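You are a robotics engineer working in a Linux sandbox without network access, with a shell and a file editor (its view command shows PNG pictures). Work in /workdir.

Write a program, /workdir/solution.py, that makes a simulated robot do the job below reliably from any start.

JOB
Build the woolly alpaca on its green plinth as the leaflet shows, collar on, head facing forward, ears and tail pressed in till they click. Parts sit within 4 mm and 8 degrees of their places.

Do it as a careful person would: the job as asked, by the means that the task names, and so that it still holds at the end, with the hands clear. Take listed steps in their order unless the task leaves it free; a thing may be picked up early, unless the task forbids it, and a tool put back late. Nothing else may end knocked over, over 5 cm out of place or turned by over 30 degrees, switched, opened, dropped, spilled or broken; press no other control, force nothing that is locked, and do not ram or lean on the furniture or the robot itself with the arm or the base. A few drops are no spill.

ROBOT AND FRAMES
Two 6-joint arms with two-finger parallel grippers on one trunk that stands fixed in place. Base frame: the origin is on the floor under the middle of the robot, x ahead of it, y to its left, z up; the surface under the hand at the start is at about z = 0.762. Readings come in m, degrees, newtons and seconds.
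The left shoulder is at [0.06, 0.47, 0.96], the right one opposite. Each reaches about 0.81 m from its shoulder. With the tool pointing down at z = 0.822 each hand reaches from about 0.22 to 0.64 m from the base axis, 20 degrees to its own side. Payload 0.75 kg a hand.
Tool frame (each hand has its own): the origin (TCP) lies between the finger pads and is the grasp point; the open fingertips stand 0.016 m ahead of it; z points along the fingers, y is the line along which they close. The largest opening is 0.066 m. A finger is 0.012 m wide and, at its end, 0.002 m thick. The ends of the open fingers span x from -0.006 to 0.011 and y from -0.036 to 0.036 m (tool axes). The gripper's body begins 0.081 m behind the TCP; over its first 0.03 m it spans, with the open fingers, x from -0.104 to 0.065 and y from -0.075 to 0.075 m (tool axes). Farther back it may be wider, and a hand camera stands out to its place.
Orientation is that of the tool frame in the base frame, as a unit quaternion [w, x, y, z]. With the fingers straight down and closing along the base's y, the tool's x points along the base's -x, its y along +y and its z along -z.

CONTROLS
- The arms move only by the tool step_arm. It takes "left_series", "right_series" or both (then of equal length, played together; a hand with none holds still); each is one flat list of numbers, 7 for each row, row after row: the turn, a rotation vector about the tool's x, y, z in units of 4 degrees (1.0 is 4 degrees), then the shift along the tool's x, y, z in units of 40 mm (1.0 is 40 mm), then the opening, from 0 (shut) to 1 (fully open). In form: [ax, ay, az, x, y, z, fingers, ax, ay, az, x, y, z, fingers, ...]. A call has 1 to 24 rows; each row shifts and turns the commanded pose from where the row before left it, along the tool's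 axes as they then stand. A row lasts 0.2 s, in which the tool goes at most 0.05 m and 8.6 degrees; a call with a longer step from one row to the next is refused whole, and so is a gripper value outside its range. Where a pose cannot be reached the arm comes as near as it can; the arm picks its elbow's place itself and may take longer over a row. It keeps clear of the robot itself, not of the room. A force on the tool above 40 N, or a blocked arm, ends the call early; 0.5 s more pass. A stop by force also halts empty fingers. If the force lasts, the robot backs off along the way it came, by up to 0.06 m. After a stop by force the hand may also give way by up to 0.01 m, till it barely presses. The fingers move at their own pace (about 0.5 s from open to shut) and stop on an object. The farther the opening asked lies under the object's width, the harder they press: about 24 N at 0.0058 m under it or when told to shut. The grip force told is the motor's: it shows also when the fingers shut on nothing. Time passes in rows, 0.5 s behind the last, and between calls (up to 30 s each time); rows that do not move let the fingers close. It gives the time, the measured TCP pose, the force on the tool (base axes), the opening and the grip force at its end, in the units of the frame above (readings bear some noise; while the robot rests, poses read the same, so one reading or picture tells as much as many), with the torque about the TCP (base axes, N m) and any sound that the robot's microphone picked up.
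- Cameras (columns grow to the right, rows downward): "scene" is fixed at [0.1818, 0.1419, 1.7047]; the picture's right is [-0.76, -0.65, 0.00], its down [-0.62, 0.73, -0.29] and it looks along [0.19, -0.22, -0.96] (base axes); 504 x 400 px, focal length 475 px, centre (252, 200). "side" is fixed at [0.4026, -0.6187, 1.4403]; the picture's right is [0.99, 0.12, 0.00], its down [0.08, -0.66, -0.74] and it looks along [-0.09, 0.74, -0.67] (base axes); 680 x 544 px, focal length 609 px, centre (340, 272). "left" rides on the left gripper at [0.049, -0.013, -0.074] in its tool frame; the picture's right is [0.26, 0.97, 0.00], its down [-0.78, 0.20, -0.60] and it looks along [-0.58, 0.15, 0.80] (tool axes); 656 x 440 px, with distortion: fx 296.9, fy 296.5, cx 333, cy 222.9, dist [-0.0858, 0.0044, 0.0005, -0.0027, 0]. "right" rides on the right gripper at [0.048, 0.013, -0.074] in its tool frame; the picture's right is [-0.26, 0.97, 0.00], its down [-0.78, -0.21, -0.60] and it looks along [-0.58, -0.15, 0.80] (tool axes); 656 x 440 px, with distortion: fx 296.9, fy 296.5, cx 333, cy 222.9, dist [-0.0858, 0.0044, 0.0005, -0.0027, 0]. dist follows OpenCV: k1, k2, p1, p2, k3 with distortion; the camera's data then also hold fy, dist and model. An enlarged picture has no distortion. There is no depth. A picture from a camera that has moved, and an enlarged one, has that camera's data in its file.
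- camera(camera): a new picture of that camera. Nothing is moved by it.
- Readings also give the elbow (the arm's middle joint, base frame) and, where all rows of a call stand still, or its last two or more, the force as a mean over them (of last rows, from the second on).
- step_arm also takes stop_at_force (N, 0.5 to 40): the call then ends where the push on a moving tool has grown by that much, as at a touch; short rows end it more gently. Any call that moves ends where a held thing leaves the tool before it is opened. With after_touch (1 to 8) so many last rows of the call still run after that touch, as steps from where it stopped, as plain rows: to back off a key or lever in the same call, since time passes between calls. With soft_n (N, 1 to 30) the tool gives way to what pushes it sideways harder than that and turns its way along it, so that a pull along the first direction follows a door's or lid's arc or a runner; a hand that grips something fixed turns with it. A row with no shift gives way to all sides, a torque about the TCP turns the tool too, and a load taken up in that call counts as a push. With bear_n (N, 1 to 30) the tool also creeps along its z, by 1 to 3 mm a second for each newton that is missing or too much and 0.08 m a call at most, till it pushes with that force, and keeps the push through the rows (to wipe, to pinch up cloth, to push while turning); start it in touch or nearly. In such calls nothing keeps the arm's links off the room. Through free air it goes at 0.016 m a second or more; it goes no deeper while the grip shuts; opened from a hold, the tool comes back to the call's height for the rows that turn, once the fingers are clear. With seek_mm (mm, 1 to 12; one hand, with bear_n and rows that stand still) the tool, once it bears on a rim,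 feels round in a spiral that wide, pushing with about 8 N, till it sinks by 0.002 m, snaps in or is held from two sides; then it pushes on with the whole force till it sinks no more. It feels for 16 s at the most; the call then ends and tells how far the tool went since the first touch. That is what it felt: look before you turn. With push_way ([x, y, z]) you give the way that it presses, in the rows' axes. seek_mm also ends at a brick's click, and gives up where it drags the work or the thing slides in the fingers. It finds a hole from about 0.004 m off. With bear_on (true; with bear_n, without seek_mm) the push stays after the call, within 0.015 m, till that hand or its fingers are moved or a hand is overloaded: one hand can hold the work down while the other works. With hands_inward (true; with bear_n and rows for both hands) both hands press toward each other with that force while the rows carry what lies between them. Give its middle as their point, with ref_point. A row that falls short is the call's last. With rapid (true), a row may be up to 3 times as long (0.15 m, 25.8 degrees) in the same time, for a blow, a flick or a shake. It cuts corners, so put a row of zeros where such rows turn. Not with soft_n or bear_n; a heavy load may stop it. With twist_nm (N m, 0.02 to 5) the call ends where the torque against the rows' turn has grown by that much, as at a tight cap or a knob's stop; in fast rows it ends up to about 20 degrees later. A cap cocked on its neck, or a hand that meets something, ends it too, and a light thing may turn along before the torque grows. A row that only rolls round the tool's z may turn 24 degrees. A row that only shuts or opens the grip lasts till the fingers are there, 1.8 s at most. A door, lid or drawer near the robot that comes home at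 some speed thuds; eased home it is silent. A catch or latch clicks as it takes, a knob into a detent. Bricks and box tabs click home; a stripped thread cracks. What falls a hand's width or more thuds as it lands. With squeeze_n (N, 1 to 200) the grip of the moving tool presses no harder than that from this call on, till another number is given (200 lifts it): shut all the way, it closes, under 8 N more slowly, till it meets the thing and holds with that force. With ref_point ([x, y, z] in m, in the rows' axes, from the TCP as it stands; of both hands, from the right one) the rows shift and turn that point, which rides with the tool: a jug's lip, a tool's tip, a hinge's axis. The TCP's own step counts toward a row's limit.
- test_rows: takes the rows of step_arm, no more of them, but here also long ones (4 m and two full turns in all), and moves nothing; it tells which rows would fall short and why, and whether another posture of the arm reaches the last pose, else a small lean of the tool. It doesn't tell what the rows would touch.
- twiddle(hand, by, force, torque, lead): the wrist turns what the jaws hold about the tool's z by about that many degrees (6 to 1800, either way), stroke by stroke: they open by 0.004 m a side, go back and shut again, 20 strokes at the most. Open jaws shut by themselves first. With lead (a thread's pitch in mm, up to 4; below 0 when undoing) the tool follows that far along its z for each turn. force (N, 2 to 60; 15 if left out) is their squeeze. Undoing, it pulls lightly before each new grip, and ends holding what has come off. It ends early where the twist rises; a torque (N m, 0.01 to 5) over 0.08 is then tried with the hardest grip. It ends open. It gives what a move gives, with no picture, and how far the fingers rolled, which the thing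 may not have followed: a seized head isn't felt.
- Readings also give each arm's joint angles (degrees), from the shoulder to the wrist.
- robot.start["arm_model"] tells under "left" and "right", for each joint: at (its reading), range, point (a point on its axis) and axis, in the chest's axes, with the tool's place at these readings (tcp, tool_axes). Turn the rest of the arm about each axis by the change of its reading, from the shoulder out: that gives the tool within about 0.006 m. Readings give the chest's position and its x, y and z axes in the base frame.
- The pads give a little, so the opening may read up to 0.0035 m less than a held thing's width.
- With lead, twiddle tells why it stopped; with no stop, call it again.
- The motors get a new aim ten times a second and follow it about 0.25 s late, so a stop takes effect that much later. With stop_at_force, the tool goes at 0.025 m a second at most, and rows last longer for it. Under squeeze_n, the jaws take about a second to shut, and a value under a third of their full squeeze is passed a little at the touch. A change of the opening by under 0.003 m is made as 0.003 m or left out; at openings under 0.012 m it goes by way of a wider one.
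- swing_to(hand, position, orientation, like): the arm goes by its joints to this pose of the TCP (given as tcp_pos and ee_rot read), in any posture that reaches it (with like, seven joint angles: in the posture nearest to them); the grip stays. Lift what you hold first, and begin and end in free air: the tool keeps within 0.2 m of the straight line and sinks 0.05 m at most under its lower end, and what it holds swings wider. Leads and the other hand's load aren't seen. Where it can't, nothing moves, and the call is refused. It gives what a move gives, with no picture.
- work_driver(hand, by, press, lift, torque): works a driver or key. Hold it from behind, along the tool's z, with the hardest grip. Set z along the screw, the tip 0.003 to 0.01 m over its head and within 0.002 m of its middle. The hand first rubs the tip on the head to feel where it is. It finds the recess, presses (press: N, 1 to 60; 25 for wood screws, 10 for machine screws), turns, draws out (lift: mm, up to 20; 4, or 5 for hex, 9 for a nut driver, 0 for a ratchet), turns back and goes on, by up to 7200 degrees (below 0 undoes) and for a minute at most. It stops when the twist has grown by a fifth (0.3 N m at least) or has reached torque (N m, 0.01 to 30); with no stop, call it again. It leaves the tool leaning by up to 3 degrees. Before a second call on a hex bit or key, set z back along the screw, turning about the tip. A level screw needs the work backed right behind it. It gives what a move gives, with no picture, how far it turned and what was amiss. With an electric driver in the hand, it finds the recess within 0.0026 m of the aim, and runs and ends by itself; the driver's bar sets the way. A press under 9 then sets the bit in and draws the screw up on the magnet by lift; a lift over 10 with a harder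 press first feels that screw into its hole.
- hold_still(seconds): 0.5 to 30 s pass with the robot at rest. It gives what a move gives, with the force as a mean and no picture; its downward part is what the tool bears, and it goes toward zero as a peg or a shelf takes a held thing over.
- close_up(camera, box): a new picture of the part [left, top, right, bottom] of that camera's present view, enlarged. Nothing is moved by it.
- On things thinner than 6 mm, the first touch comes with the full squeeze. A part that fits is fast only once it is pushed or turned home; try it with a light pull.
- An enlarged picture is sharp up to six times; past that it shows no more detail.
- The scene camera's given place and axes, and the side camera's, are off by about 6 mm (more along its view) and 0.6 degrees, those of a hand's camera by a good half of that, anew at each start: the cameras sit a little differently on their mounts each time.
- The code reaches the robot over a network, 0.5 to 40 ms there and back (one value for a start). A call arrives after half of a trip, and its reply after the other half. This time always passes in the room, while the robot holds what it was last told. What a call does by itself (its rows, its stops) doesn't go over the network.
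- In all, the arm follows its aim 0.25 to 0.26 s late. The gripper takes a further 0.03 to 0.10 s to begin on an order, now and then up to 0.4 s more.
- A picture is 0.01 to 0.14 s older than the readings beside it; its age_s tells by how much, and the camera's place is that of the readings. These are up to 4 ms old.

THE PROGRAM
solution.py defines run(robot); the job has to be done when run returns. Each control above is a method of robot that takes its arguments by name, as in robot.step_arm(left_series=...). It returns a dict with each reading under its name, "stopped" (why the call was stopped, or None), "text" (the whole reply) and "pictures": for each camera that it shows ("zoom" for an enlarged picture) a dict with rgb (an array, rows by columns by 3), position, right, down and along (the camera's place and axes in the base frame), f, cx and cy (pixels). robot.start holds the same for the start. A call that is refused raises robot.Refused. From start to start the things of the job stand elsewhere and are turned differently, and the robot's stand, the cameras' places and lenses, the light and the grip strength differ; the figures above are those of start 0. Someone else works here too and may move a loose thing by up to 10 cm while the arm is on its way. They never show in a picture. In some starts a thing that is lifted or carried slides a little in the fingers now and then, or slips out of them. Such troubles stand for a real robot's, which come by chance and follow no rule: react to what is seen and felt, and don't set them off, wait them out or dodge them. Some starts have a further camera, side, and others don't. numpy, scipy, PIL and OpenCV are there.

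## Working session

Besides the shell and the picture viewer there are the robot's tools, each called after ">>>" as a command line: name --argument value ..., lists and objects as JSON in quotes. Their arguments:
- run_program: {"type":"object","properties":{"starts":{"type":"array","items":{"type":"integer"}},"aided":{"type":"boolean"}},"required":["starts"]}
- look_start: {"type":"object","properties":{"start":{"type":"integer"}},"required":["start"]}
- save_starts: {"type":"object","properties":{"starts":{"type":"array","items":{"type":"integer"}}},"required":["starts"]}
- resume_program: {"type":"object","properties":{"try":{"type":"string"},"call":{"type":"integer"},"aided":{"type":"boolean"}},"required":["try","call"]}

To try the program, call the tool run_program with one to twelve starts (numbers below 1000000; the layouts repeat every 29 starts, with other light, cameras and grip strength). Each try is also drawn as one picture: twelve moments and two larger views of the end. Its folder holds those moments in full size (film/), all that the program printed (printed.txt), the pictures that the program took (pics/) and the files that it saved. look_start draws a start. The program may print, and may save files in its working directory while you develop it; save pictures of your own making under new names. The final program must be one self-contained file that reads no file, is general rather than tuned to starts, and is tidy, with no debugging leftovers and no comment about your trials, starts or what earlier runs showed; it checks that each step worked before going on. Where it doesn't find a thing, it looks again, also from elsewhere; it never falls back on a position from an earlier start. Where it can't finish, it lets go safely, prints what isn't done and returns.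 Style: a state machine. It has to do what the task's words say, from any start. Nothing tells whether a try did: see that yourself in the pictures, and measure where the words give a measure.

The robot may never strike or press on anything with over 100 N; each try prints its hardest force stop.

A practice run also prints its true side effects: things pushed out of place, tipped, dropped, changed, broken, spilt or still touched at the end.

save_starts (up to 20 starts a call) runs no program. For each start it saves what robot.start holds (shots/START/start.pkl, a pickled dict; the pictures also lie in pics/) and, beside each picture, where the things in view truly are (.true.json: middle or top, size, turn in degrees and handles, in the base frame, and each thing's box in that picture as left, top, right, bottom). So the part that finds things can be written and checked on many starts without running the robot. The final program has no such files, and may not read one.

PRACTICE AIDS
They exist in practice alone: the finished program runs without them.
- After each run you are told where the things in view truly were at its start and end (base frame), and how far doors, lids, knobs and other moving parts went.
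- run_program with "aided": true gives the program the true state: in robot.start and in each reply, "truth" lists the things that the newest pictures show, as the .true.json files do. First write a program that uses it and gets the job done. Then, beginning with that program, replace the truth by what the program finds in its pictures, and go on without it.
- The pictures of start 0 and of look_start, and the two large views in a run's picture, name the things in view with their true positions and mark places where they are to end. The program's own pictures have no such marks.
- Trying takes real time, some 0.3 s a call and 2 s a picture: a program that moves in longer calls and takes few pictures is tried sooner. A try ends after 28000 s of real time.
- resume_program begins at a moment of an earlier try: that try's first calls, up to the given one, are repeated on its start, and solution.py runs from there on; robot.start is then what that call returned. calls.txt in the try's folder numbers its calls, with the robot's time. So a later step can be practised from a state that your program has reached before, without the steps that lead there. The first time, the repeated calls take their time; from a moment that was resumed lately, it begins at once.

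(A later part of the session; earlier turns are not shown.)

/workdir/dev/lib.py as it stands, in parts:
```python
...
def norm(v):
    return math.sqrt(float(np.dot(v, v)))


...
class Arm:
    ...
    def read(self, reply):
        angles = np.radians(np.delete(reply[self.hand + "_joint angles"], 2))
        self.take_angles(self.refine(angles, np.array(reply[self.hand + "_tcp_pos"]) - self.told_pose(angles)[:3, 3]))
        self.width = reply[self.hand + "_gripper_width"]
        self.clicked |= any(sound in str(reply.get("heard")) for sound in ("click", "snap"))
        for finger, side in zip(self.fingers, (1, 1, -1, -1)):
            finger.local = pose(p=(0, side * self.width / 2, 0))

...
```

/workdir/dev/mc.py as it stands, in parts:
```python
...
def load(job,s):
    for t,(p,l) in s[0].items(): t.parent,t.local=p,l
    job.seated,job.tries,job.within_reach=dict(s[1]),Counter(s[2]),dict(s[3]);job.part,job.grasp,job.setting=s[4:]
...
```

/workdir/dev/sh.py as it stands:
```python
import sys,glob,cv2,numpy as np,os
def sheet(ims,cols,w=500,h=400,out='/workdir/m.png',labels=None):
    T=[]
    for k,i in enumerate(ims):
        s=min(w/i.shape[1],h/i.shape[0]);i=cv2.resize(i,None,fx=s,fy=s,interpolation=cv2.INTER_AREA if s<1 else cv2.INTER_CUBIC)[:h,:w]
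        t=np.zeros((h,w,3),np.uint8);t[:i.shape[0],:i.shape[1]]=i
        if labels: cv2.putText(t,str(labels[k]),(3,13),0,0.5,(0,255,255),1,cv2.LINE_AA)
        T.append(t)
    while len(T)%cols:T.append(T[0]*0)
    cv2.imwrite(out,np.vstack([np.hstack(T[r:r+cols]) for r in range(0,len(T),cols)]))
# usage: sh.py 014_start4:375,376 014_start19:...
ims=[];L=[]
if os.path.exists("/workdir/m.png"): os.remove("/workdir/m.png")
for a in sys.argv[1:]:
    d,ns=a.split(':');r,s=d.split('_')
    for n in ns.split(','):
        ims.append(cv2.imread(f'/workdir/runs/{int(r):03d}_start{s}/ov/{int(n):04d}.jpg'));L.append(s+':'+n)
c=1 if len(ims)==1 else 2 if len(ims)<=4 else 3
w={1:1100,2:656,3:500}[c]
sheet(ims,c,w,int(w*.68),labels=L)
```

```bash
cd /workdir; cat src/g_senses.py
```

```text
# ----------------------------------------------------------------------------------------------
# The workplace: what stands where, how to look at it, and how to get about in it
# ----------------------------------------------------------------------------------------------

PARKED = np.radians([-11.7, -40.7, 120.0, 0.0, 100.2, -11.7])
FOUND, SURE = 0.5, 0.78
ENLARGED = 4
KIT = ("leaflet", "plinth", "body", "leg rack", "parts rack", "head", "collar", "neck", "tail", "ear", "ear")


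def zoom_box(lens, size, camera, points, most):
    """The part of a camera's picture that holds the points, enlarged at most so many times."""
    pixels, depth = project(lens, camera.world, points)
    size = np.array(size, float)
    pixels = np.clip(pixels[depth > 0.02], 0, size) if (depth > 0.02).any() else np.array([(0, 0), size])
    low, high = pixels.min(0), pixels.max(0)
    half = size / 2 * np.clip(((high - low) / size).max(), 1 / most, 0.999)
    centre = np.clip((low + high) / 2, half + 0.01, size - half - 0.01)
    return [float(v) for v in (*(centre - half), *(centre + half))]


def ball(centre, radius):
    return centre + radius * np.vstack([np.eye(3), -np.eye(3)])


def jolt(thing):
    """By how much a thing may have been displaced unseen."""
    pivot = thing.local[:3, :3] @ hub(thing)
    if thing.parent is None:
        return rest_doubt(thing, 4)
    if thing.parent.name == "tool":
        return without_spin(thing, spread((3.5, 0.3, 3.5), 14 if thing.name == "tail" else (3, 11, 3), pivot))
    return spread((1, 1, 4), 4)


class Workplace:
    """The things on the table and the two arms, as far as the pictures have shown them."""

    def __init__(self, robot):
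        self.robot, self.belief, self.random = robot, Belief(), np.random.default_rng(0)
        self.arms = [Arm(robot, hand, self.belief) for hand in HANDS]
        picture = robot.start["pictures"]["scene"]
        self.lens, self.size = {k: v for k, v in picture.items() if k != "rgb"}, picture["rgb"].shape[1::-1]
        self.overhead = Frame("scene", camera_pose(picture))
        self.belief.restart(self.overhead, spread(9, 0.7))
        self.kit, self.clutter = [Frame(name, shape=SHAPES[name]) for name in KIT], []
        for hole in RACK_HOLES:
            self.kit.append(Frame("leg", pose(p=np.array(hole) * MM), self.named("leg rack")[0], SHAPES["leg"]))
            self.belief.restart(self.kit[-1], spread((0.3, 0.3, 0.1), 0.6))
        self.lost, self.mirages, self.calibrated, self.upset = set(self.kit), [], set(), False

    @property
    def things(self):
        return [t for t in self.kit if t not in self.lost] + self.clutter

    def named(self, name):
        return [t for t in self.kit if t.name == name]

    def family(self, thing):
        """The thing and all that it carries."""
        return [thing] + [t for t in self.kit if thing in t.chain()[1:]]

    def other(self, arm):
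        return self.arms[arm is self.arms[0]]

    def blockers(self):
        return self.things + [limb for arm in self.arms for limb in arm.limbs]

    def obstacles(self, arm):
        return Solids([t for t in self.things if t is not arm.held] + self.other(arm).limbs + [STAND])

    def lose(self, thing):
        thing.hang_on(None)
        self.lost |= set(self.family(thing))

    def missed_at(self, thing, T):
        """Whether a close look has failed to show such a thing at that place before."""
        return any(name == thing.name and norm(apply(T, hub(thing)) - spot) < 0.015 for name, spot in self.mirages)

    # Pictures

    def snap(self, arm, points, most=4.0):
        """A picture of the points from the arm's camera."""
        box = zoom_box(arm.lens, arm.size, arm.camera, points, most)
        picture = self.robot.close_up(camera=arm.hand, box=box)["pictures"]["zoom"]
        arm.read_picture(picture)
        return Shot(picture, arm.camera)

    def survey_shot(self):
        """The whole work area from overhead, pieced together from enlarged pictures. They are brought to the whole
        picture's exposure, but keep the highlights that are blown out in it."""
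        whole = self.robot.camera(camera="scene")["pictures"]["scene"]["rgb"]
        tile = np.array(self.size) // ENLARGED
        area = [(x, y, TABLE_Z) for x in np.linspace(*AREA[:, 0], 12) for y in np.linspace(*AREA[:, 1], 16)]
        cells = np.clip(project(self.lens, self.overhead.world, area)[0] // tile, 0, ENLARGED - 1).astype(int)
        rgb = np.float32(cv2.resize(whole, None, fx=ENLARGED, fy=ENLARGED, interpolation=cv2.INTER_CUBIC))
        for cell in np.unique(cells, axis=0):
            box = [int(v) for v in (*(cell * tile), *((cell + 1) * tile))]
            picture = self.robot.close_up(camera="scene", box=box)["pictures"]["zoom"]
            left, top = cell * self.size
            patch, sharp = rgb[top:top + self.size[1], left:left + self.size[0]], np.float32(picture["rgb"])
            fair = np.maximum(patch, sharp) < 240
            sharp *= (patch[fair].sum() + 1) / (sharp[fair].sum() + 1)
            patch[:] = sharp * cv2.blur(patch + 2, (25, 25)) / cv2.blur(np.minimum(sharp, 255) + 2, (25, 25))
        return Shot(dict(picture, rgb=rgb, cx=picture["cx"] + left, cy=picture["cy"] + top), self.overhead)

    # Keeping track of known things

    def refit(self, shots, thing, score):
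        """Fits the thing afresh from guesses all around, as if it had been jolted; keeps that if it is better."""
        covariance, family = self.belief.covariance.copy(), [t for t in self.family(thing) if t not in self.lost]
        self.belief.loosen(thing, jolt(thing))
        fit = Fit(self.belief, shots, family, self.blockers(), [thing])
        best = score + 0.05, None
        firm = Solids([t for t in self.things if t.name in FLAT and t not in family and thing.parent is None])
        for k in range(14):
            fit.jump(self.random.multivariate_normal(np.zeros(6), fit.prior * (k > 0), method="eigh"))
            if k % 2 == 0:
                fit.lock_on(40)
            merit = fit.run(6).agreement() - 0.004 * fit.strain()
            if merit > best[0] and firm.distances(bulk_of(thing), MM).min() > -1.5 * MM:
                best = merit, fit.change
            if best[0] > SURE + 0.04:
                break
        if best[1] is None:
            self.belief.covariance = covariance
            fit.undo()
        else:
            fit.jump(best[1])

    def study(self, shots, targets=()):
        """Corrects the belief by the shots. Gives, for each thing that they show enough of, how well it matched,
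        and notes it as an upset if something else has plainly been moved."""
        blockers, scores = self.blockers(), {}
        things = [t for t in self.things if t.name in SHAPES and t.name != "leaflet"
                  and (t.name not in SMALL or t.parent is not None or t in targets)
                  and any(s.shows(apply(t.world, t.shape.cloud(20))).any() for s in shots)]
        for attempt in range(4):
            if not things:
                break
            fit = Fit(self.belief, shots, things, blockers).run()
            scores.update({t: fit.agreement(t) for t in things if fit.seen(t) >= 16})
            self.upset |= any(t.parent is None and t not in targets and fit.seen(t) >= 40 and scores[t] < 0.12
                              for t in things)
            doubtful = [t for t in targets if t in things and scores.get(t, 1) < SURE]
            wrong = [t for t in things if scores.get(t, 1) < FOUND - 0.05]
            if doubtful and attempt == 0:
                fit.undo()
                for target in doubtful:
                    self.refit(shots, target, scores[target])
            elif wrong:
                fit.undo()
                things = [t for t in things if t not in wrong]
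            else:
                fit.keep()
                break
        for part in self.things:
            if part.name in SMALL and part.parent is None:
                if lies_flat(part):
                    yaw, spot = heading(part.world[:3, 2]), apply(part.world, hub(part))
                    part.local = resting(part, *RESTS[part.name][0][:2], yaw, spot)
                part.local = shifted(part.local, max(-raised(part) - 0.7 * MM, 0) * UP)
        return scores

    # Finding lost things

    def try_place(self, shots, search, others, guess, unusual):
        """Fits the searched thing from a guess at its place; gives its score, its evidence and the open fit."""
        thing, family = search.thing, search.family
        thing.local, doubt = guess, 0
        if thing.name in HANDLING:
            rise = lift_clear(thing, Solids([t for t in others if t.name in FLAT]), shots[0].camera.world[:3, 3])
            doubt = 0.2 * np.outer(rise, rise) + spread(0, 6) * rise.any()
            unusual = unusual and not rise.any()
        self.belief.restart(thing, rest_doubt(thing, 25) + doubt)
        fit = Fit(self.belief, shots, family, others + family).run(4 if thing.name in SMALL else 8)
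        edges, tint = (float(v[0, 0]) for v in search.merits(0, Solids(others + family), 200, 3))
        score = tint * (0.6 * fit.agreement() + 0.4 * min(edges / 0.6, 1)) - 0.004 * fit.strain() - 0.1 * unusual
        score += 0.06 * (thing.name == "ear" and shots[0].camera is not self.overhead and lies_flat(thing))
        if thing.name in HANDLING and (shots[0].shows(apply(thing.world, thing.shape.cloud(6))).mean() < 0.7
                                       or not is_plausible(thing, Solids([t for t in others if t in self.things]))):
            score = 0.0
        return score, (score - 0.33) * fit.seen(), fit

    def locate(self, shot, thing, rests, least):
        """Searches the shot for a lost thing at rest. If it scores the least, it is taken up with its place."""
        family, last, best = self.family(thing), thing.local, (0.0, 0.0, None)
        others = [t for t in self.blockers()
                  if t not in family and (t.name != "unseen" or shot.camera is self.overhead)]
        search = Search(shot, family, others)
        for guess in search.guesses(rests, 16):
            if shot.camera is not self.overhead or not self.missed_at(thing, guess[0]):
                score, evidence, fit = self.try_place([shot], search, others, *guess)
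                fit.undo()
                best = max(best, (evidence, score, guess), key=lambda option: option[0])
        if best[1] < least:
            thing.local = last
            return best[1]
        self.try_place([shot], search, others, *best[2])[2].keep()
        self.lost -= set(family)
        self.clutter = [t for t in self.clutter
                        if t.name != "unseen" or Solids([t]).distances(middle(thing)[None], MM)[0] > 0]
        return best[1]

    def sockets(self, part):
        """The free seats, and for a leg the free holes of its rack, in which the part may stand."""
        places = [step[1:] for step in STEPS + [("leg", "leg rack", RACK_HOLES)] if step[0] == part.name]
        seats = [seat for base, holes in places for seat in seats_on(part.name, self.named(base)[0], holes)]
        return [seat for seat in seats if seat.base not in self.lost and all(
            norm((t.world - seat_pose(seat))[:3, 3]) > 8 * MM for t in self.named(part.name) if t not in self.lost)]

    def locate_in_socket(self, shot, part):
        """Looks whether a lost part stands in a socket. If it does, it is taken up with its place."""
        family, last = self.family(part), part.local
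        for seat in self.sockets(part):
            part.parent, part.local = seat.base, seat.local
            self.belief.restart(part, 0.1 * jolt(part))
            fit = Fit(self.belief, [shot], family, self.blockers() + family).run(3)
            if fit.seen() >= 16 and fit.agreement() - 0.004 * fit.strain() > FOUND + 0.12:
                fit.keep()
                self.lost -= set(family)
                return
            fit.undo()
        part.parent, part.local = None, last

    def find_lost(self, shot):
        """Searches the shot for all that is lost, the large and plain things first."""
        for thing in self.kit:
            if thing.name == "collar" and shot.camera is self.overhead and not self.calibrated:
                self.clutter = find_clutter(shot, [t for t in self.kit if t not in self.lost])
            if thing in self.lost and thing.parent is None and self.calibrated:
                self.locate_in_socket(shot, thing)
            rests = RESTS[thing.name]
            if thing in self.lost and thing.parent is None and thing.name not in SMALL and len(rests) > 1:
                self.locate(shot, thing, rests[:1], SURE - 0.06)
            if thing in self.lost and thing.parent is None:
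                self.locate(shot, thing, rests, FOUND + 0.1 * (thing.name in ("ear", "leg")))

    def take_stock(self, shot):
        """Checks every thing against a wide shot, and searches it for those that are not where they were.
        Parts that seem to be gone from their sockets are then looked at closely."""
        for _ in range(2):
            scores = self.study([shot], [t for t in self.things if t.parent is None and t.name in SHAPES])
            for thing, score in scores.items():
                if thing.parent is None and score < FOUND - 0.05:
                    self.lose(thing)
            lost = set(self.lost)
            self.find_lost(shot)
            if all(len(self.family(t)) == 1 for t in lost - self.lost):
                break
        for part in sorted(scores, key=lambda t: len(t.chain())):
            if scores[part] < 0.25 and part not in self.lost and part.parent is not None and part.parent in self.kit:
                if not self.calibrated or not self.confirm(part):
                    self.lose(part)

    def vantages(self, spot):
        """The views of a spot on the table that a free hand can take: the arm, its readings and its camera's place."""
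        solids = Solids(self.things + [STAND])
        for arm, swing, elevation in itertools.product(self.arms, (0, 35, -35, 70, -70), (75, 55, 35)):
            T = viewing_pose(arm, spot, heading(spot - arm.origin) + swing * DEG, elevation * DEG, 0.24)
            cost, angles = best_posture(arm, T)
            if arm.held is None and cost < 8 and clearance(arm, angles, arm.width, solids) > ROOM - MM:
                yield arm, angles, (T @ arm.camera.local)[:3, 3]

    def sweep(self, wanted):
        """Looks over the table with the hands' cameras till the wanted things are found: first near where they
        were, and where the overhead camera doesn't see."""
        cells = np.array([(x, y, TABLE_Z + 0.007) for x in np.arange(0.2, 0.66, 0.02)
                          for y in np.arange(-0.32, 0.35, 0.02)])
        cells[Solids([t for t in self.things if t.name in FLAT]).distances(cells, MM) < 0, 2] += 0.023
        solids = Solids(self.things)
        cells = cells[solids.distances(cells, MM) > 0]
        near = np.linalg.norm(cells[:, None] - cells, axis=2) < 0.075
        gaps = np.min([np.linalg.norm((cells - middle(t))[:, :2], axis=1) for t in wanted], axis=0)
        hidden = solids.hide(cells, self.overhead.world[:3, 3], 8 * MM)
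        chances = (np.exp(-(gaps / 0.1) ** 2) + 0.03) * (1 + 5 * hidden) * self.random.uniform(0.5, 1.5, len(cells))
        for _ in range(14):
            if self.lost.isdisjoint(wanted):
                return
            k = np.argmax(near @ chances + 8 * chances)
            views = [(near[k] & ~solids.hide(cells, eye, 3 * MM), arm, angles)
                     for arm, angles, eye in self.vantages(cells[k])]
            if views:
                seen, arm, angles = max(views, key=lambda view: view[0] @ chances)
                self.travel(arm, angles)
                shot = self.snap(arm, ball(cells[k], 0.1), 1.8)
                self.study([shot])
                self.find_lost(shot)
                chances[seen] *= 0.12
            chances[near[k]] *= 0.5

    # Getting about

    def travel(self, arm, goal):
        """Takes the arm through free air to the readings, with the other one out of its way."""
        load = None if arm.held is None else apply(arm.held.local, arm.held.shape.cloud(8))
        if clearance(arm, goal, arm.width, Solids(self.other(arm).limbs), tips=False) < 0.012:
            self.park(self.other(arm))
        path, room = find_way(arm, goal, self.obstacles(arm), load)
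        if room < 0 and self.park(self.other(arm), insist=False):
            path, room = find_way(arm, goal, self.obstacles(arm), load)
        if room < -0.012:
            raise Halted("no way through")
        arm.follow(path)

    def park(self, arm, insist=True):
        """Folds an empty arm away, out of the overhead camera's view; tells whether it moved."""
        if arm.held is not None or norm(arm.angles - PARKED) < 8 * DEG:
            return False
        path, room = find_way(arm, PARKED, self.obstacles(arm))
        if room < (-0.012 if insist else 0):
            return False
        arm.follow(path)
        return True

    def view(self, arm, target, views, thing=None):
        """Goes to the first that it can of some views (swing, elevation, roll, distance) of the target; for a thing,
        to those first that show the most of it. Tells whether it did."""
        bearing = heading(target - arm.origin)
        poses = [viewing_pose(arm, target, bearing + swing * DEG, elevation * DEG, distance, roll * DEG)
                 for swing, elevation, roll, distance in views]
        if thing is not None:
            screens = Solids([t for t in self.things if t is not thing])
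            points = apply(thing.world, thing.shape.cloud(6))
            poses.sort(key=lambda T: round(5 * screens.hide(points, apply(T, arm.camera.local[:3, 3])).mean()))
        for T in poses:
            angles = min(arm.postures(T), key=lambda q: abs(q[3]), default=None)
            if angles is not None and clearance(arm, angles, arm.width, Solids(self.things + [STAND])) > ROOM - MM:
                if clearance(arm, angles, arm.width, self.obstacles(arm)) < ROOM - MM:
                    self.park(self.other(arm))
                if clearance(arm, angles, arm.width, self.obstacles(arm)) > ROOM - MM:
                    self.travel(arm, angles)
                    return True
        return False

    def lay_anew(self, shot, ear, score):
        """An ear looks much the same end for end, and tilted or flat. Lays it flat, either way round, if the shot
        shows it better so; gives its score."""
        best = score + (0.04 if lies_flat(ear) else -0.04), score, ear.local
        spot = shot.on_level(shot.project(apply(ear.world, hub(ear)))[0], TABLE_Z + 6 * MM)[0]
        for yaw in heading(ear.world[:3, 2]) + np.array([0, math.pi]):
            ear.local = resting(ear, *RESTS["ear"][0][:2], yaw, spot)
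            self.belief.restart(ear, jolt(ear))
            score = self.study([shot], [ear]).get(ear, 0)
            if score > best[0] and norm(apply(ear.world, hub(ear)) - spot) < 0.012:
                best = score + 0.04, score, ear.local
        ear.local = best[2]
        self.belief.restart(ear, 0.1 * jolt(ear))
        return best[1]

    def shows_part(self, shot, part):
        """Studies a close shot of the part; tells whether the part is there, or None if the shot can't tell.
        Faint signs are enough for one that has been found again where it was missed."""
        root = part.chain()[-1]
        scores = self.study([shot], list(dict.fromkeys([root, part])))
        if part not in scores:
            return None
        if part is root and self.missed_at(part, part.world) and FOUND - 0.18 < scores[part] < FOUND + 0.03:
            return True
        if part.name == "ear" and part is root and raised(part) < 6 * MM and scores[part] < SURE - 0.08:
            return self.lay_anew(shot, part, scores[part]) > FOUND + 0.03
        return scores[part] > FOUND + 0.08 * (part.name != "tail") and scores.get(root, 1) > FOUND - 0.1

    def confirm(self, part):
        """Looks closely at a part, with the other hand too if need be; gives false if the looks speak against it."""
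        elevations, verdict = (75, 62, 50) if part.parent is None else (35, 20, 55), True
        views = [(swing, elevation, 0, 0.2) for elevation in elevations for swing in (0, 30, -30)]
        for thing in part.chain():
            self.belief.loosen(thing, (0.3 if thing is part else 0.1) * jolt(thing))
        for arm in sorted(self.arms, key=lambda arm: norm(middle(part) - arm.origin)):
            if arm.held is None and self.view(arm, middle(part), views, part):
                shown = self.shows_part(self.snap(arm, ball(middle(part), 0.07)), part)
                if shown:
                    return True
                verdict &= shown is None
        return verdict

    def lock_on(self, arm, shot, things):
        """Fits the things to a wide shot from the arm's camera, however that is rolled; tells whether they match."""
        fit, best = Fit(self.belief, [shot], things, self.blockers()), (0.0, None)
        fit.sample()
        doubt = np.mean([fit.doubt(match) for match in fit.matches] or [0])
        for spin in (0, 2.5, -2.5, 5, -5, 7.5, -7.5, 10, -10) if doubt > 3 else (0,):
            fit.undo()
            arm.linkage.displace(arm.linkage.errors, np.radians([0, 0, 0, 0, 0, spin]))
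            if doubt > 3:
                fit.resume().lock_on(min(3.5 * doubt, 75))
            best = max(best, (fit.run(6).agreement(), fit.change), key=lambda pair: pair[0])
            if best[0] > SURE:
                break
        if best[0] < FOUND + 0.1:
            fit.undo()
            return False
        fit.jump(best[1])
        fit.run(3).keep()
        return True

    def calibrate(self, arm):
        """Looks at the kit from several postures, which shows how the arm and its camera truly sit."""
        kit, good = [t for t in self.things if t.name in SHAPES and t.name not in SMALL + ("leaflet",)], 0
        centre = np.mean([middle(t) for t in kit if t.name in ("plinth", "body", "leg rack", "parts rack", "head")], 0)
        for view in ((0, 62, 0, 0.34), (12, 72, 65, 0.30), (-25, 42, 20, 0.29), (10, 50, -30, 0.27),
                     (-10, 76, -85, 0.29), (0, 70, -10, 0.26), (-12, 55, 45, 0.33), (5, 58, -55, 0.33)):
            if good < 6 and self.view(arm, centre, [view]):
                picture = self.robot.camera(camera=arm.hand)["pictures"][arm.hand]
                arm.read_picture(picture)
                good += self.lock_on(arm, Shot(picture, arm.camera), kit)
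        if good >= 3:
            self.calibrated.add(arm)
        self.park(arm)

    def watch(self, eye, arm, postures, points):
        """Posts the idle arm where it sees the points from the side, clear of the other arm's postures."""
        focus, now, scenes = points.mean(0), arm.angles, []
        for angles in postures:
            arm.set_angles(angles)
            scenes.append(Solids([t for t in self.things if t is not arm.held] + arm.limbs + [STAND]))
        rival = heading(focus - arm.camera.world[:3, 3])
        arm.set_angles(now)
        scenes.append(self.obstacles(eye))
        best = math.inf, None
        for swing, elevation, distance in itertools.product(range(-60, 61, 20), (15, 28, 42), (0.22, 0.28)):
            T = viewing_pose(eye, focus, heading(focus - eye.origin) + swing * DEG, elevation * DEG, distance)
            cost, angles = best_posture(eye, T)
            if cost < 6:
                camera = (T @ eye.camera.local)[:3, 3]
                cost = (0.3 * cost + 3 * scenes[-2].hide(points, camera).mean() + 5 * (distance - 0.22)
                        + abs(math.cos(heading(focus - camera) - rival)) + abs(elevation - 28) / 60
                        + 0.3 * norm(angles - eye.angles))
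                if cost < best[0] and min(clearance(eye, angles, eye.width, s) for s in scenes) > 0.025:
                    best = cost, angles
        if best[1] is None:
            self.park(eye)
        elif norm(best[1] - eye.angles) > 4 * DEG:
            self.travel(eye, best[1])
        return best[1] is not None

    def free_spots(self, part, count=7):
        """Roomy places on the table, amid the kit, to set a part down at; each with a cost."""
        others = [t for t in self.things if t is not part]
        hull = cv2.convexHull(np.float32([middle(t)[:2] for t in self.things if t.name in HANDLING or t.name in FLAT]))
        spots = np.array([(x, y, TABLE_Z + 0.008) for x in np.arange(0.27, 0.56, 0.01)
                          for y in np.arange(max(hull[:, 0, 1].min(), -0.22), 0.25, 0.01)])
        radius = np.linalg.norm(part.shape.corners - hub(part), axis=1).max()
        rooms = Solids(others + [STAND]).distances(spots, radius + 0.05) - radius
        outside = np.array([max(-cv2.pointPolygonTest(hull, tuple(s[:2]), True), 0) for s in spots])
        plinth = np.linalg.norm(spots - middle(self.named("plinth")[0]), axis=1)
        costs, found = (0.05 - rooms) * 60 + 25 * outside + 3 * plinth, []
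        for k in np.argsort(costs):
            if len(found) < count and rooms[k] > 0.004 and all(norm(spots[k] - s) > 0.07 for _, s in found):
                found.append((costs[k], spots[k]))
        return found
```

```bash
cd /workdir; awk -F'[][]' '$2>=560' runs/031_start136/trace.txt | grep -v '   n \| settle ' | cut -c1-180
```

```text
[560] == CHECK
[562] study [561, 562] *ear=0.96 [-0.9 -0.2  0.   0.  -0.  -0.1] [-0.9 -0.4  0.3  0.8  0.2 -0.1] 0.1s
[562] RESULT ear True [0.  0.  0.2] 0.47 click True misses 0
[562] == CHOOSE
[562] PLAN ear left to table [350.  58. 768.] tilt -94 open 62 w 40 12.5s
[562] == REACH
[564] travel left [  59.   41.   79.  -28.   52. -102.] err [ 0.2 -0.2  0.3 -0.2 -0.1  0.5] 1.4s
[565] study [565] *ear=0.16 [ 0.  -0.1  0.  -0.   0.  -0. ] 0.5s
[565] study [565] *ear=0.21 [10.4  3.5  0.   0.   0.   5.8] 0.3s
[565] study [565] *ear=0.29 [ 7.2 -1.2  0.   0.  -0.   0.9] 0.4s
[565] == SURVEY
[577] study [577] *plinth=0.98 *leg rack=0.82 *parts rack=0.80 [ 0.1  0.  -0.  -0.  -0.  -0. ] [ 0.  -0.1 -0.   0.   0.  -0. ] 0.1s
[577] socket ear False
[577] locate ear 3 0.57 False [420.  49. 768.] tilt 90
[578] travel left [ 63.  20. 102. -48.  39.  84.] err [ 0.  -0.1 -0.1  0.3 -0.  -0.4] 0.1s
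[579] study [579]  0.1s
[579] socket ear False
[579] locate ear 3 0.64 True [464. -72. 768.] tilt 91
[579] == CHOOSE
[579] == SURVEY
[590] study [590] *plinth=0.98 *leg rack=0.83 *parts rack=0.80 *ear=0.68 [-0. -0.  0.  0.  0. -0.] [ 1.6  1.  -0.2  0.1  0.7 -7.4] 0.6s
[590] == CHOOSE
[590] == EXAMINE
[591] travel right [42. 51. 42.  5. 90.  0.] err [-0.  -1.   1.8  0.3 -0.8 -0.2] 0.1s
[592] study [592] *ear=0.63 [-0.1 -0.9  0.   0.   0.   0.3] 0.3s
[592] study [592] *ear=0.62 [-0.  -0.   0.   0.  -0.   0.2] 0.3s
[592] study [592] *ear=0.58 [ 5.3 -0.1  0.   0.  -0.  -3.5] 0.3s
[592] == CHOOSE
[592] SHOVE ear left [468. -71. 768.] [14.  4.  0.] [ 0.43 -0.25 -0.87] 37.1s
[592] == SHOVE
[593] grip 0.00 0.00
[596] travel left [ 60.  56.  49. -20.  50. -21.] err [ 0.1 -0.6  1.2 -0.2 -0.4  0.1] 0.5s
[597] study [597] *ear=0.78 [-0.1 -0.   0.  -0.  -0.  -1.8] 0.0s
[610] == RECOVER
[613] == SURVEY
[624] study [624] *plinth=0.98 *leg rack=0.84 *parts rack=0.80 *ear=0.72 [-0. -0. -0.  0.  0. -0.] [-5.3  1.7  0.   0.  -0.  -3.8] 0.6s
[624] == CHOOSE
[624] PLAN ear left to table [359.  53. 768.] tilt -42 open 16 w 11 10.2s
[624] == REACH
[626] travel left [ 63.  49.  63. -52.  43.  76.] err [-0.1 -0.2  0.4 -0.2 -0.3  0.2] 0.8s
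[627] study [627] *ear=0.79 [ 5.1 -1.7  0.  -0.  -0.   5. ] 0.4s
[628] == CHOOSE
[628] SHOVE ear right [468. -71. 768.] [43. 12.  0.] [ 0.71 -0.   -0.71] 55.8s
[628] == SHOVE
[629] grip 0.00 0.00
[631] travel right [ 60.  39.  91. -62.  44.  19.] err [ 0.3  0.2 -0.1 -0.3  0.3  0.3] 0.1s
[632] study [632] *ear=0.68 [-0.2  0.   0.  -0.   0.  -0.2] 0.3s
[632] study [632] *ear=0.70 [ 0.1 -0.2  0.   0.  -0.  -0.5] 0.3s
[632] study [632] *ear=0.75 [ 2.  -9.4  0.  -0.   0.  10.4] 0.2s
[632] == SURVEY
[643] study [643] *plinth=0.98 *leg rack=0.84 *parts rack=0.80 *ear=0.60 [ 0.1 -0.  -0.   0.   0.  -0. ] [ 1.4  8.2  0.  -0.  -0.  -2.8] 0.5s
[643] == CHOOSE
[643] PLAN ear right to table [350.  31. 768.] tilt -120 open 10 w 5 6.4s
[643] == REACH
[645] travel right [  58.   45.   63.  -33.   74. -106.] err [ 0.3 -0.1  0.4 -0.  -0.2  0.6] 0.0s
[646] study [646] *ear=0.74 leg=0.51 [ 1.   0.4  0.  -0.  -0.  -8.8] 0.4s
[647] == CHOOSE
[647] PLAN ear left to table [350.  57. 768.] tilt -126 open 10 w 5 6.6s
[647] == REACH
[651] travel left [  62.   55.   50.  -33.   54. -118.] err [ 0.1 -0.5  0.9 -0.3 -0.4  0.5] 0.6s
[652] study [652] *ear=0.54 [ 0.2 -0.4  0.   0.   0.   1.4] 0.4s
[652] study [652] *ear=0.54 [ 0.  -0.   0.   0.  -0.  -0.1] 0.4s
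[652] study [652] *ear=0.61 [-4.1  0.7  0.   0.   0.  -2. ] 0.4s
[653] == CHOOSE
[653] SHOVE ear right [469. -71. 768.] [43. 12.  0.] [ 0.71 -0.   -0.71] 45.5s
[653] == SHOVE
[654] grip 0.00 0.00
[657] travel right [ 60.  39.  91. -62.  44.  19.] err [-0.1  0.3  0.1 -0.3 -0.2  0.6] 0.1s
[658] study [658] *ear=0.73 [-0.3  0.4  0.  -0.   0.   1.7] 0.3s
[680] == SURVEY
[691] study [691] *plinth=0.98 *leg rack=0.82 *parts rack=0.81 [-0.  0. -0. -0.  0.  0.] [ 0.  0. -0.  0.  0.  0.] 0.1s
[691] socket ear False
[691] locate ear 3 0.47 False [509. -59. 768.] tilt 90
[692] travel right [ 42.  54.  28.   5. 101.   1.] err [-0.1 -1.4  2.4  0.3 -0.9 -0.2] 0.0s
[693] study [693]  0.0s
[693] socket ear False
[693] locate ear 3 0.57 False [509. -59. 768.] tilt 90
[694] travel right [ 35.  50.  30.   5. 102.   1.] err [-0.  -0.7  0.7 -0.1 -0.3  0.1] 0.0s
[695] study [695]  0.0s
[695] socket ear False
[695] locate ear 3 0.70 True [507. -48. 768.] tilt 90
[695] == CHOOSE
[695] PLAN ear right to table [350.  57. 768.] tilt -78 open 21 w 12 5.5s
[695] == REACH
[696] travel right [  39.   54.   43.   17.   74. -109.] err [-0.   0.3 -0.3  0.   0.2  0.1] 0.0s
[697] study [697] *ear=0.47 [ 0.6 -0.  -0.   0.   0.  -1.9] 0.5s
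[697] study [697] *ear=0.62 [ 5.5 -2.2  0.  -0.  -0.  -6.7] 0.4s
[697] study [697] *ear=0.85 [ 0.6 -1.9  0.  -0.  -0.  -6.7] 0.1s
[698] == CHOOSE
[698] SHOVE ear right [511. -51. 768.] [-105.    0.    0.] [ 0.    0.26 -0.97] 56.2s
[698] == SHOVE
[699] grip 0.00 0.00
[701] travel right [ 37.  64.  25.  13.  82. 160.] err [ 0.   0.2 -0.3  0.1  0.2 -0.2] 0.1s
[702] study [702] *ear=0.85 [-0.   0.1  0.   0.   0.  -0.4] 0.1s
[739] == SURVEY
[750] study [750] *plinth=0.98 *leg rack=0.84 *parts rack=0.82 [-0.  0. -0. -0.  0. -0.] [-0. -0. -0.  0.  0.  0.] 0.1s
[750] socket ear False
[750] locate ear 3 0.46 False [404. -48. 768.] tilt 90
[751] travel left [ 68.  29.  91. -46.  39.  80.] err [ 0.   0.2 -0.4  0.3  0.5 -0.3] 0.1s
[752] study [752]  0.0s
[752] socket ear False
[752] locate ear 3 0.49 False [404. -48. 768.] tilt 90
[753] travel right [39. 35. 59.  5. 89. -0.] err [-0.   0.5 -0.6  0.2  0.2  0.1] 0.0s
[754] study [754]  0.0s
[754] socket ear False
[754] locate ear 3 0.57 False [404. -48. 768.] tilt 90
[755] travel left [ 63.  20. 103. -48.  39.  84.] err [ 0.  -0.2  0.2  0.1 -0.5 -0.2] 0.0s
[756] study [756]  0.0s
[756] socket ear False
[756] locate ear 3 0.44 False [404. -48. 768.] tilt 90
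[757] travel left [58. 27. 81.  5. 54. -6.] err [-0.1  0.  -0.2  0.1  0.1 -0. ] 0.0s
[758] study [758]  0.0s
[758] socket ear False
[758] locate ear 3 0.66 True [476. -37. 768.] tilt 91
[758] == CHOOSE
[758] SHOVE ear right [473. -37. 768.] [-105.    0.    0.] [ 0.    0.5  -0.87] 20.6s
[758] == SHOVE
[759] grip 0.00 0.00
[760] travel right [ 36.  51.  62.  32.  53. 113.] err [ 0.   0.   0.6 -0.   0.1 -0.4] 0.0s
[761] study [761] *ear=0.62 [ 2.7 -3.6 -0.2  0.1 -0.9  7.3] 0.4s
[761] study [761] *ear=0.63 [-0.   0.   0.   0.  -0.  -0.1] 0.3s
[761] study [761] *ear=0.66 [  2.7  -2.3   0.   -0.    0.  -11.2] 0.3s
[796] == SURVEY
[808] study [808] *plinth=0.98 *leg rack=0.83 *parts rack=0.81 [-0.  0. -0. -0.  0.  0.] [ 0.  0. -0.  0.  0.  0.] 0.6s
[808] socket ear False
[808] locate ear 3 0.52 False [373. -39. 768.] tilt 90
[809] travel left [ 66.  46.  48. -19.  81.  84.] err [ 0.1  0.5 -0.9 -0.2  0.3 -0.1] 0.1s
[810] study [810]  0.0s
[810] socket ear False
[810] locate ear 3 0.71 True [469. -32. 768.] tilt 92
[810] == CHOOSE
[810] SHOVE ear right [466. -33. 768.] [-105.    0.    0.] [ 0.25  0.43 -0.87] 20.5s
[810] == SHOVE
[811] grip 0.00 0.00
[813] travel right [ 42.  41.  75.  17.  37. 155.] err [-0.1  0.2 -0.4  0.   0.3 -0.3] 0.1s
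[814] study [814]  [ 0.  -0.  -0.3  0.4 -1.5 -0. ] 0.0s
[849] == SURVEY
[860] study [860] *plinth=0.92 *leg rack=0.83 *parts rack=0.81 [-0. -0. -0. -0.  0. -0.] [-0.  0.  0.  0.  0.  0.] 0.0s
[860] socket ear False
[860] locate ear 3 0.72 True [382. -16. 768.] tilt 90
[860] == CHOOSE
[860] PLAN ear left to ear [-5. 10. 32.] tilt 82 open 34 w 12 0.1s
[860] == REACH
[861] travel left [ 59.  64.  32.  -8.  88. -68.] err [ 0.1 -0.1  0.5 -0.1 -0.2  0.2] 0.3s
[862] study [862] *ear=0.39 [-0.8  1.9  0.   0.  -0.  -4.6] 0.2s
[862] study [862] *ear=0.42 [0. 0. 0. 0. 0. 0.] 0.2s
[862] study [862] *ear=0.64 [ 4.2  3.6  0.   0.  -0.  -1.5] 0.1s
[863] == CHOOSE
[863] == GIVE_UP
[864] END wall 2193.51 cpu 585.45 clock 1272.20 MB 272
```

```bash
cd /workdir; awk -F'[][]' '$2<=560' runs/031_start136/trace.txt | grep  'locate\|EXAM\|FORES\|PLAN' | cut -c1-180 | uniq; python3 dev/sh.py 31_136:565,579,590,597,814,862; cat src/f_search.py | sed -n 1,176p | grep -n "def "
```

```text
[12] locate leaflet 1 0.98 True [652.  83. 762.] tilt 0
[12] locate plinth 1 0.96 True [457.  51. 762.] tilt 0
[12] locate body 1 0.94 True [381. 234. 795.] tilt 0
[12] locate leg rack 1 0.84 True [528. 207. 762.] tilt 0
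[12] locate parts rack 1 0.88 True [ 464. -121.  762.] tilt 0
[12] locate head 1 0.98 True [378. -27. 781.] tilt 0
[12] locate collar 1 0.92 True [ 339. -125.  770.] tilt 0
[12] locate neck 1 0.83 True [ 562. -174.  812.] tilt 0
[12] locate tail 3 0.63 True [ 570. -116.  774.] tilt 69
[12] locate ear 3 0.71 True [ 366. -186.  768.] tilt 90
[12] locate ear 3 0.61 True [399.  55. 768.] tilt 90
[36] == FORESEE
[36] PLAN leg left to leg [-40. -13.  22.] tilt 30 open 36 w 14 2.0s
[77] PLAN leg left to leg [-40.  13.  22.] tilt 30 open 36 w 14 1.3s
[121] PLAN leg left to leg [ 40. -13.  22.] tilt 30 open 36 w 14 0.5s
[158] PLAN leg left to leg [40. 13. 22.] tilt 30 open 36 w 14 0.6s
[205] == FORESEE
[205] PLAN body left to body [ 0.  0. 77.] tilt 15 open 66 w 50 14.1s
[238] == FORESEE
[238] PLAN tail right to tail [-46.   0.  44.] tilt -52 open 34 w 25 0.8s
[335] == FORESEE
[335] PLAN neck right to neck [40.  0. 44.] tilt 45 open 46 w 24 0.2s
[374] == FORESEE
[374] PLAN collar left to collar [40.  0. 44.] tilt 30 open 60 w 38 2.3s
[432] == FORESEE
[432] PLAN head right to table [341. -41. 762.] tilt 23 open 48 w 34 3.5s
[461] PLAN head left to head [ 0.  0. 56.] tilt 23 open 56 w 34 0.0s
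[501] PLAN ear right to ear [ -5. -10.  32.] tilt 52 open 34 w 12 2.3s
13:def without_spin(thing, covariance):
20:def raised(part):
25:def lies_flat(part):
30:def rest_doubt(thing, shift):
43:def bulk_of(thing):
50:def is_plausible(part, solids):
59:def lift_clear(thing, solids, eye):
68:def silhouette(shot, things, margin):
79:def outline_in(shot, thing, solids, *sampling):
89:    def __init__(self, shot, family, others):
101:    def merits(self, half, solids, most, margin):
114:    def spots(self):
131:    def best_shift(self, guess):
140:    def guesses(self, rests, count):
156:def find_clutter(shot, known):
```

View /workdir/m.png

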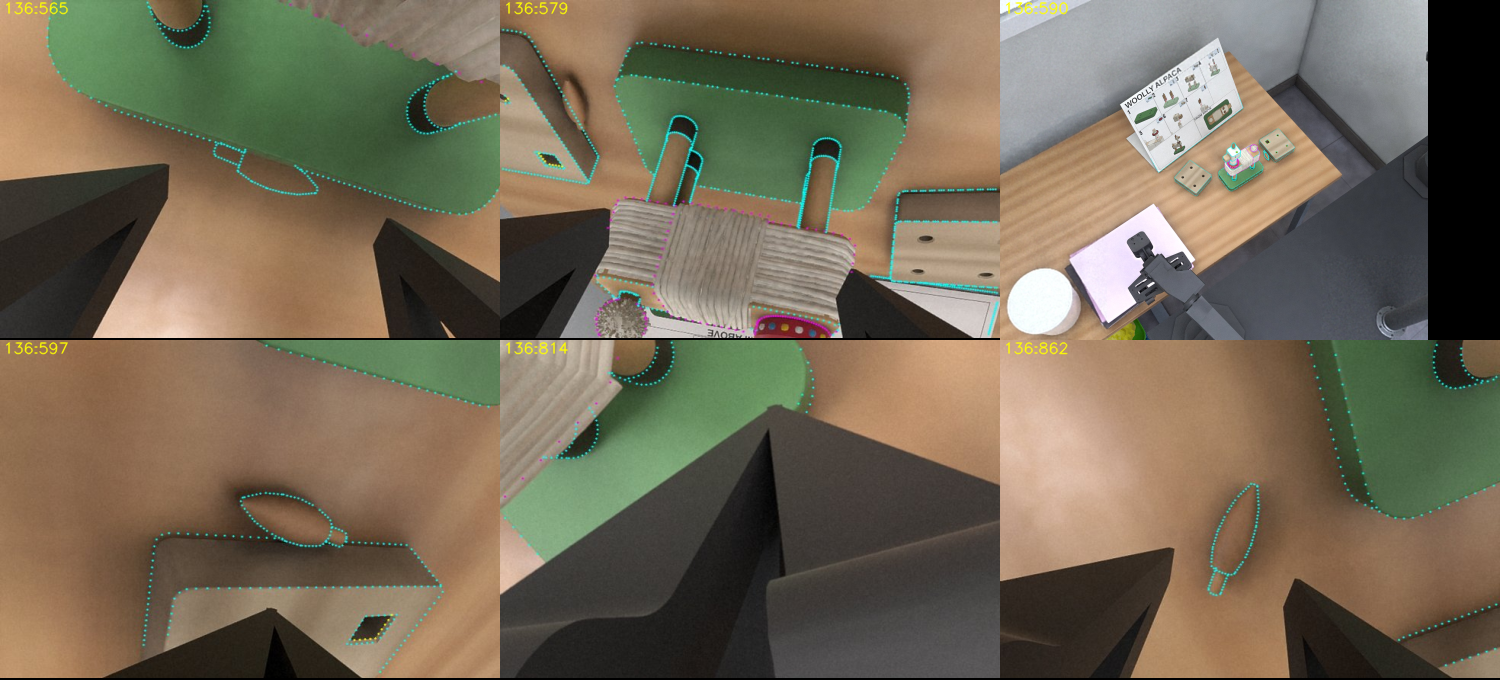

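```bash
cd /workdir; cat > dev/elb.py <<'E'
import glob,pickle,re,numpy as np
rows=[];sets=[];mins=[]
for d in sorted(glob.glob('/workdir/runs/0[23]*')):
    if int(d.split('/')[-1][:3])<22: continue
    try: N=pickle.load(open(d+'/nud.pkl','rb'))
    except Exception: continue
    nud={x[0]:x for x in N}
    state=None;name=None;to=None
    for l in open(d+'/trace.txt'):
        m=re.match(r'\[(\d+)\] (.*)',l)
        if not m: continue
        n=int(m[1]);t=m[2]
        if t.startswith('=='): state=t[3:];first=True
        if t.startswith('PLAN'): name=t.split()[1];to=t.split()[4]
        if t.startswith('  n') and n in nud:
            v=re.findall(r'\[([^\]]*)\]',t)
            a=np.array(v[0].split(),float);b=np.array(v[1].split(),float)
            el=np.degrees(nud[n][7][2]);pit=abs(np.degrees(nud[n][7][4]))
            if state in('REACH','ALIGN') and 'None' in t and np.linalg.norm(a)<13: rows.append((el,np.linalg.norm(b[:3]),pit))
            if state=='INSERT' and first and to!='table': sets.append((el,name,d[-12:]));first=False
R=np.array(rows)
for lo,hi in zip([15,21,23,25,27,29,32,36,40,50,70,100],[21,23,25,27,29,32,36,40,50,70,100,180]):
    s=R[(R[:,0]>=lo)&(R[:,0]<hi),1]
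    if len(s): print(lo,hi,len(s),np.percentile(s,[50,90,99]).round(1))
print(len(sets),[(round(a),b,c) for a,b,c in sorted(sets)[:40]])
E
python3 dev/elb.py; python3 dev/sh.py 31_144:425,426,668,669
```

```text
15 21 14 [3.8 6.2 6.6]
21 23 7 [ 4.7  8.8 10.7]
23 25 6 [3.1 6.6 9.1]
25 27 4 [ 5.1 12.  14.1]
27 29 3 [ 2.3  8.7 10.1]
29 32 3 [2.8 5.7 6.3]
32 36 59 [2.  5.7 9.2]
36 40 74 [1.7 3.6 6.4]
40 50 554 [1.4 3.3 5.8]
50 70 1756 [1.2 2.8 4.7]
70 100 1859 [1.1 2.2 3.8]
100 180 788 [1.1 2.1 3.1]
428 [(18, 'head', '031_start144'), (20, 'head', '031_start144'), (21, 'head', '027_start115'), (33, 'head', '026_start101'), (36, 'body', '028_start122'), (36, 'body', '026_start111'), (36, 'collar', '028_start123'), (36, 'collar', '026_start109'), (36, 'head', '026_start111'), (37, 'body', '031_start147'), (38, 'body', '027_start118'), (39, 'head', '028_start120'), (40, 'head', '028_start120'), (40, 'body', '026_start101'), (40, 'head', '028_start120'), (41, 'body', '022_start106'), (41, 'head', '028_start120'), (41, 'head', '031_start148'), (41, 'head', '028_start120'), (41, 'body', '031_start143'), (42, 'head', '026_start108'), (43, 'body', '028_start125'), (43, 'head', '031_start144'), (43, 'tail', '027_start117'), (44, 'head', '031_start144'), (44, 'collar', '022_start106'), (44, 'head', '031_start144'), (44, 'body', '028_start126'), (45, 'neck', '027_start113'), (45, 'body', '026_start110'), (45, 'head', '028_start119'), (46, 'tail', '031_start145'), (47, 'leg', '031_start143'), (47, 'head', '022_start106'), (48, 'head', '022_start100'), (48, 'head', '026_start110'), (48, 'head', '027_start117'), (48, 'tail', '022_start104'), (48, 'body', '027_start114'), (49, 'leg', '031_start144')]
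```

View /workdir/m.png

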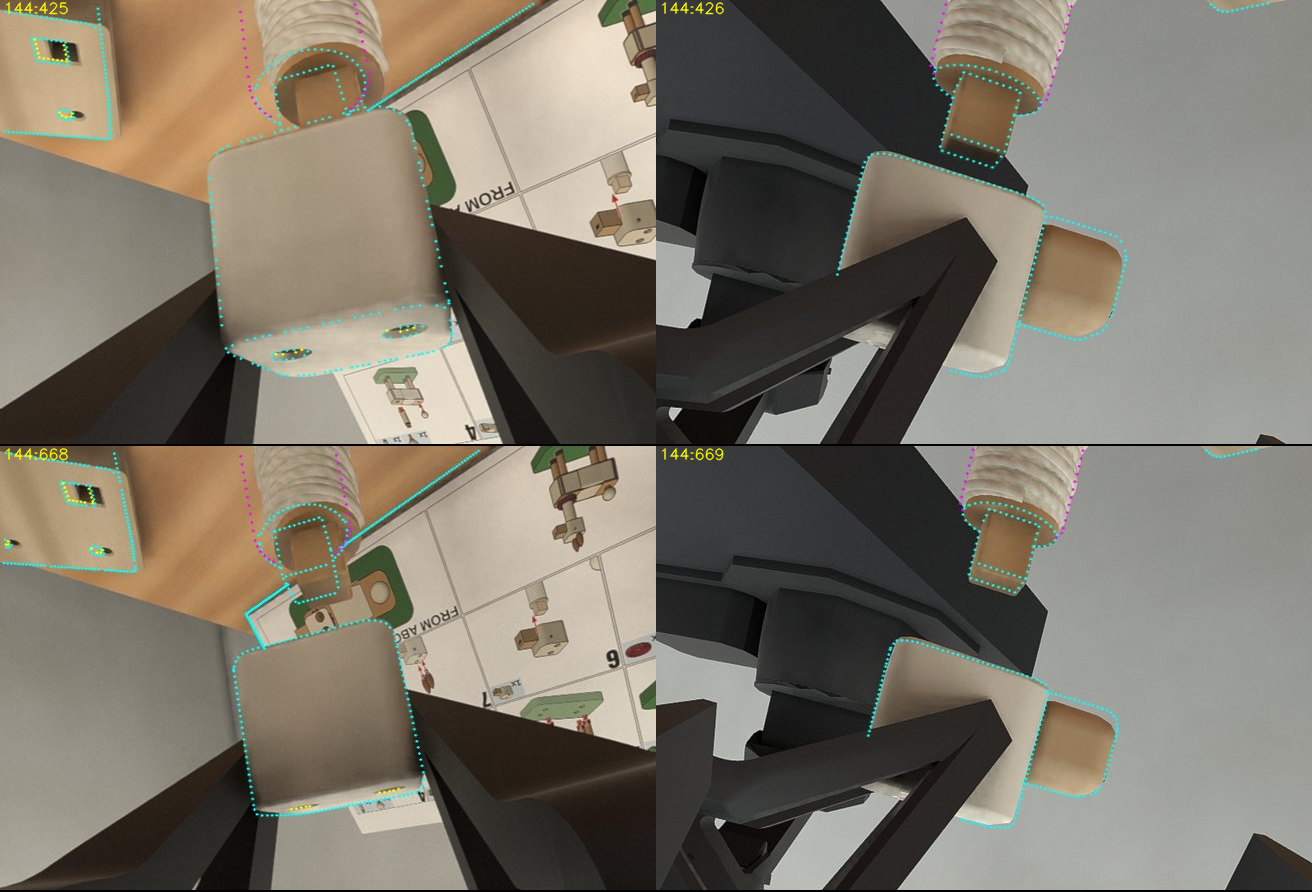

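```bash
cd /workdir; python3 - <<'E'
import glob,re,collections
low=collections.defaultdict(list);n=0
for d in sorted(glob.glob('/workdir/runs/0[23]*')):
    if int(d.split('/')[-1][:3])<22: continue
    try: L=open(d+'/trace.txt').read().split('\n')
    except Exception: continue
    st=None
    for l in L:
        if '== ' in l: st=l.split('== ')[1];first=True
        if st=='SURVEY' and ' study ' in l and first and '*plinth' in l:
            first=False;n+=1
            for a,b in re.findall(r' ([a-z]+)=([\d.]+)',l):
                if a!='rack': low[a].append((float(b),d[-12:]))
print(n)
for k,v in low.items():
    c=collections.defaultdict(list)
    for s,d in v: c[d].append(s)
    print(k,{d:(min(s),len(s)) for d,s in c.items()})
E
grep -h "locate ear\|locate tail" runs/02[678]*/trace.txt runs/031*/trace.txt | awk -F'[][]' '$2<20' | awk '{print $3,$5,$6}' | sort | awk '{printf "%s%s ", substr($1,1,1),$2} END{print ""}'; cat dev/ed.py; cat dev/dry.py | head -60
```

```text
156
body {'027_start108': (0.23, 5)}
tail {'028_start123': (0.45, 1)}
leg {'031_start144': (0.47, 28)}
head {'031_start144': (0.3, 26)}
e0.53 e0.54 e0.61 e0.61 e0.62 e0.66 e0.66 e0.66 e0.66 e0.67 e0.67 e0.67 e0.69 e0.69 e0.69 e0.69 e0.69 e0.71 e0.71 e0.71 e0.71 e0.72 e0.72 e0.72 e0.72 e0.72 e0.72 e0.73 e0.73 e0.73 e0.74 e0.74 e0.74 e0.74 e0.74 e0.75 e0.75 e0.75 e0.75 e0.76 e0.78 e0.78 e0.78 e0.79 e0.79 e0.80 e0.81 e0.81 e0.82 e0.83 e0.83 e0.84 e0.85 e0.85 e0.87 e0.87 e0.88 e0.88 e0.89 e0.89 e0.90 e0.90 e0.92 t0.55 t0.57 t0.59 t0.61 t0.61 t0.62 t0.62 t0.63 t0.63 t0.64 t0.64 t0.65 t0.66 t0.66 t0.66 t0.67 t0.67 t0.68 t0.68 t0.68 t0.69 t0.69 t0.69 t0.69 t0.70 t0.70 t0.72 t0.73 t0.73 t0.74 t0.77 
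def sub(f,a,b,n=1):
    f='/workdir/'+f;s=open(f).read();assert s.count(a)>=1,(f,a);open(f,'w').write(s.replace(a,b) if n==0 else s.replace(a,b,n))
def between(f,a,b,new):
    f='/workdir/'+f;s=open(f).read();i=s.index(a);j=s.index(b,i) if b else len(s);open(f,'w').write(s[:i]+new+s[j:])
A,B,C,D,E,F,G,H=['src/'+n+'.py' for n in 'a_geometry b_vision c_parts d_arm e_plan f_search g_senses h_job'.split()]
exec(open('/workdir/dev/rs.py').read())
def truth_of(n):
    T={}
    for c in ('scene','side','left','right'):
        f=f'/workdir/shots/{n}/pics/000_{c}.true.json'
        if os.path.exists(f):
            d=json.load(open(f));d=d if isinstance(d,list) else d.get('things',d)
            for t in d: T[t['name'],tuple(t['centre'])]=t
    return list(T.values())
def world(n):
    job=Job(R0(n));w=job.place;fr=from_truth(truth_of(n));used=set()
    for t in w.kit:
        if t.name=='leg': w.lost.discard(t);continue
        f=[f for f in fr if f.name==t.name and f not in used]
        if not f: print('missing',t.name);continue
        used.add(f[0]);t.local=f[0].local;w.lost.discard(t)
    w.clutter=[f for f in fr if f.name=='clutter']
    for a in w.arms: a.set_angles(PARKED)
    w.calibrated=set(w.arms)
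    return job,w
def dry(job,each=None):
    w=job.place;state=State.CHOOSE;out=[];t0=time.process_time()
    for k in range(200):
        if state is State.CHOOSE: state=job.choose()
        elif state is State.FORESEE: state=job.foresee();out.append('F') if state is State.REACH else 0
        elif state is State.EXAMINE: job.tries[job.part,'examined']+=1;state=State.CHOOSE;out.append('X')
        elif state is State.SURVEY: state=State.CHOOSE;out.append('S')
        elif state is State.SHOVE:
            p=job.part;d=(job.setting.seat.local-p.world)[:3,3];out.append('SHOVE(%s %.0fmm)'%(p.name,norm(d)/MM));p.local=job.setting.seat.local;state=State.CHOOSE
        elif state is State.REACH:
            p,s=job.part,job.setting;h=job.grasp.hold
            P=job.planner(p);c=P.try_grasp(job.arm,h,job.grasp.angles)[0]
            out.append('%s:%s%s%s%s'%(p.name,job.arm.hand[0],'>T' if s.seat.base is TABLE else '','(end)' if h.width==40 else '','[%.1f]'%c if c>1 else ''))
            if s.seat.base is TABLE: p.parent,p.local=None,seat_pose(s.seat,s.turn)
            else: p.parent,p.local=s.seat.base,s.seat.local;job.seated[p]=s.seat
            if each: each(job,out)
            state=State.CHOOSE
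        else: break
    return state,out,time.process_time()-t0
if __name__=='__main__' and len(sys.argv)>1:
    for n in map(int,sys.argv[1:]):
        job,w=world(n);s,o,t=dry(job);print(n,s.name,' '.join(o),'%.0fs'%t,flush=True)
```

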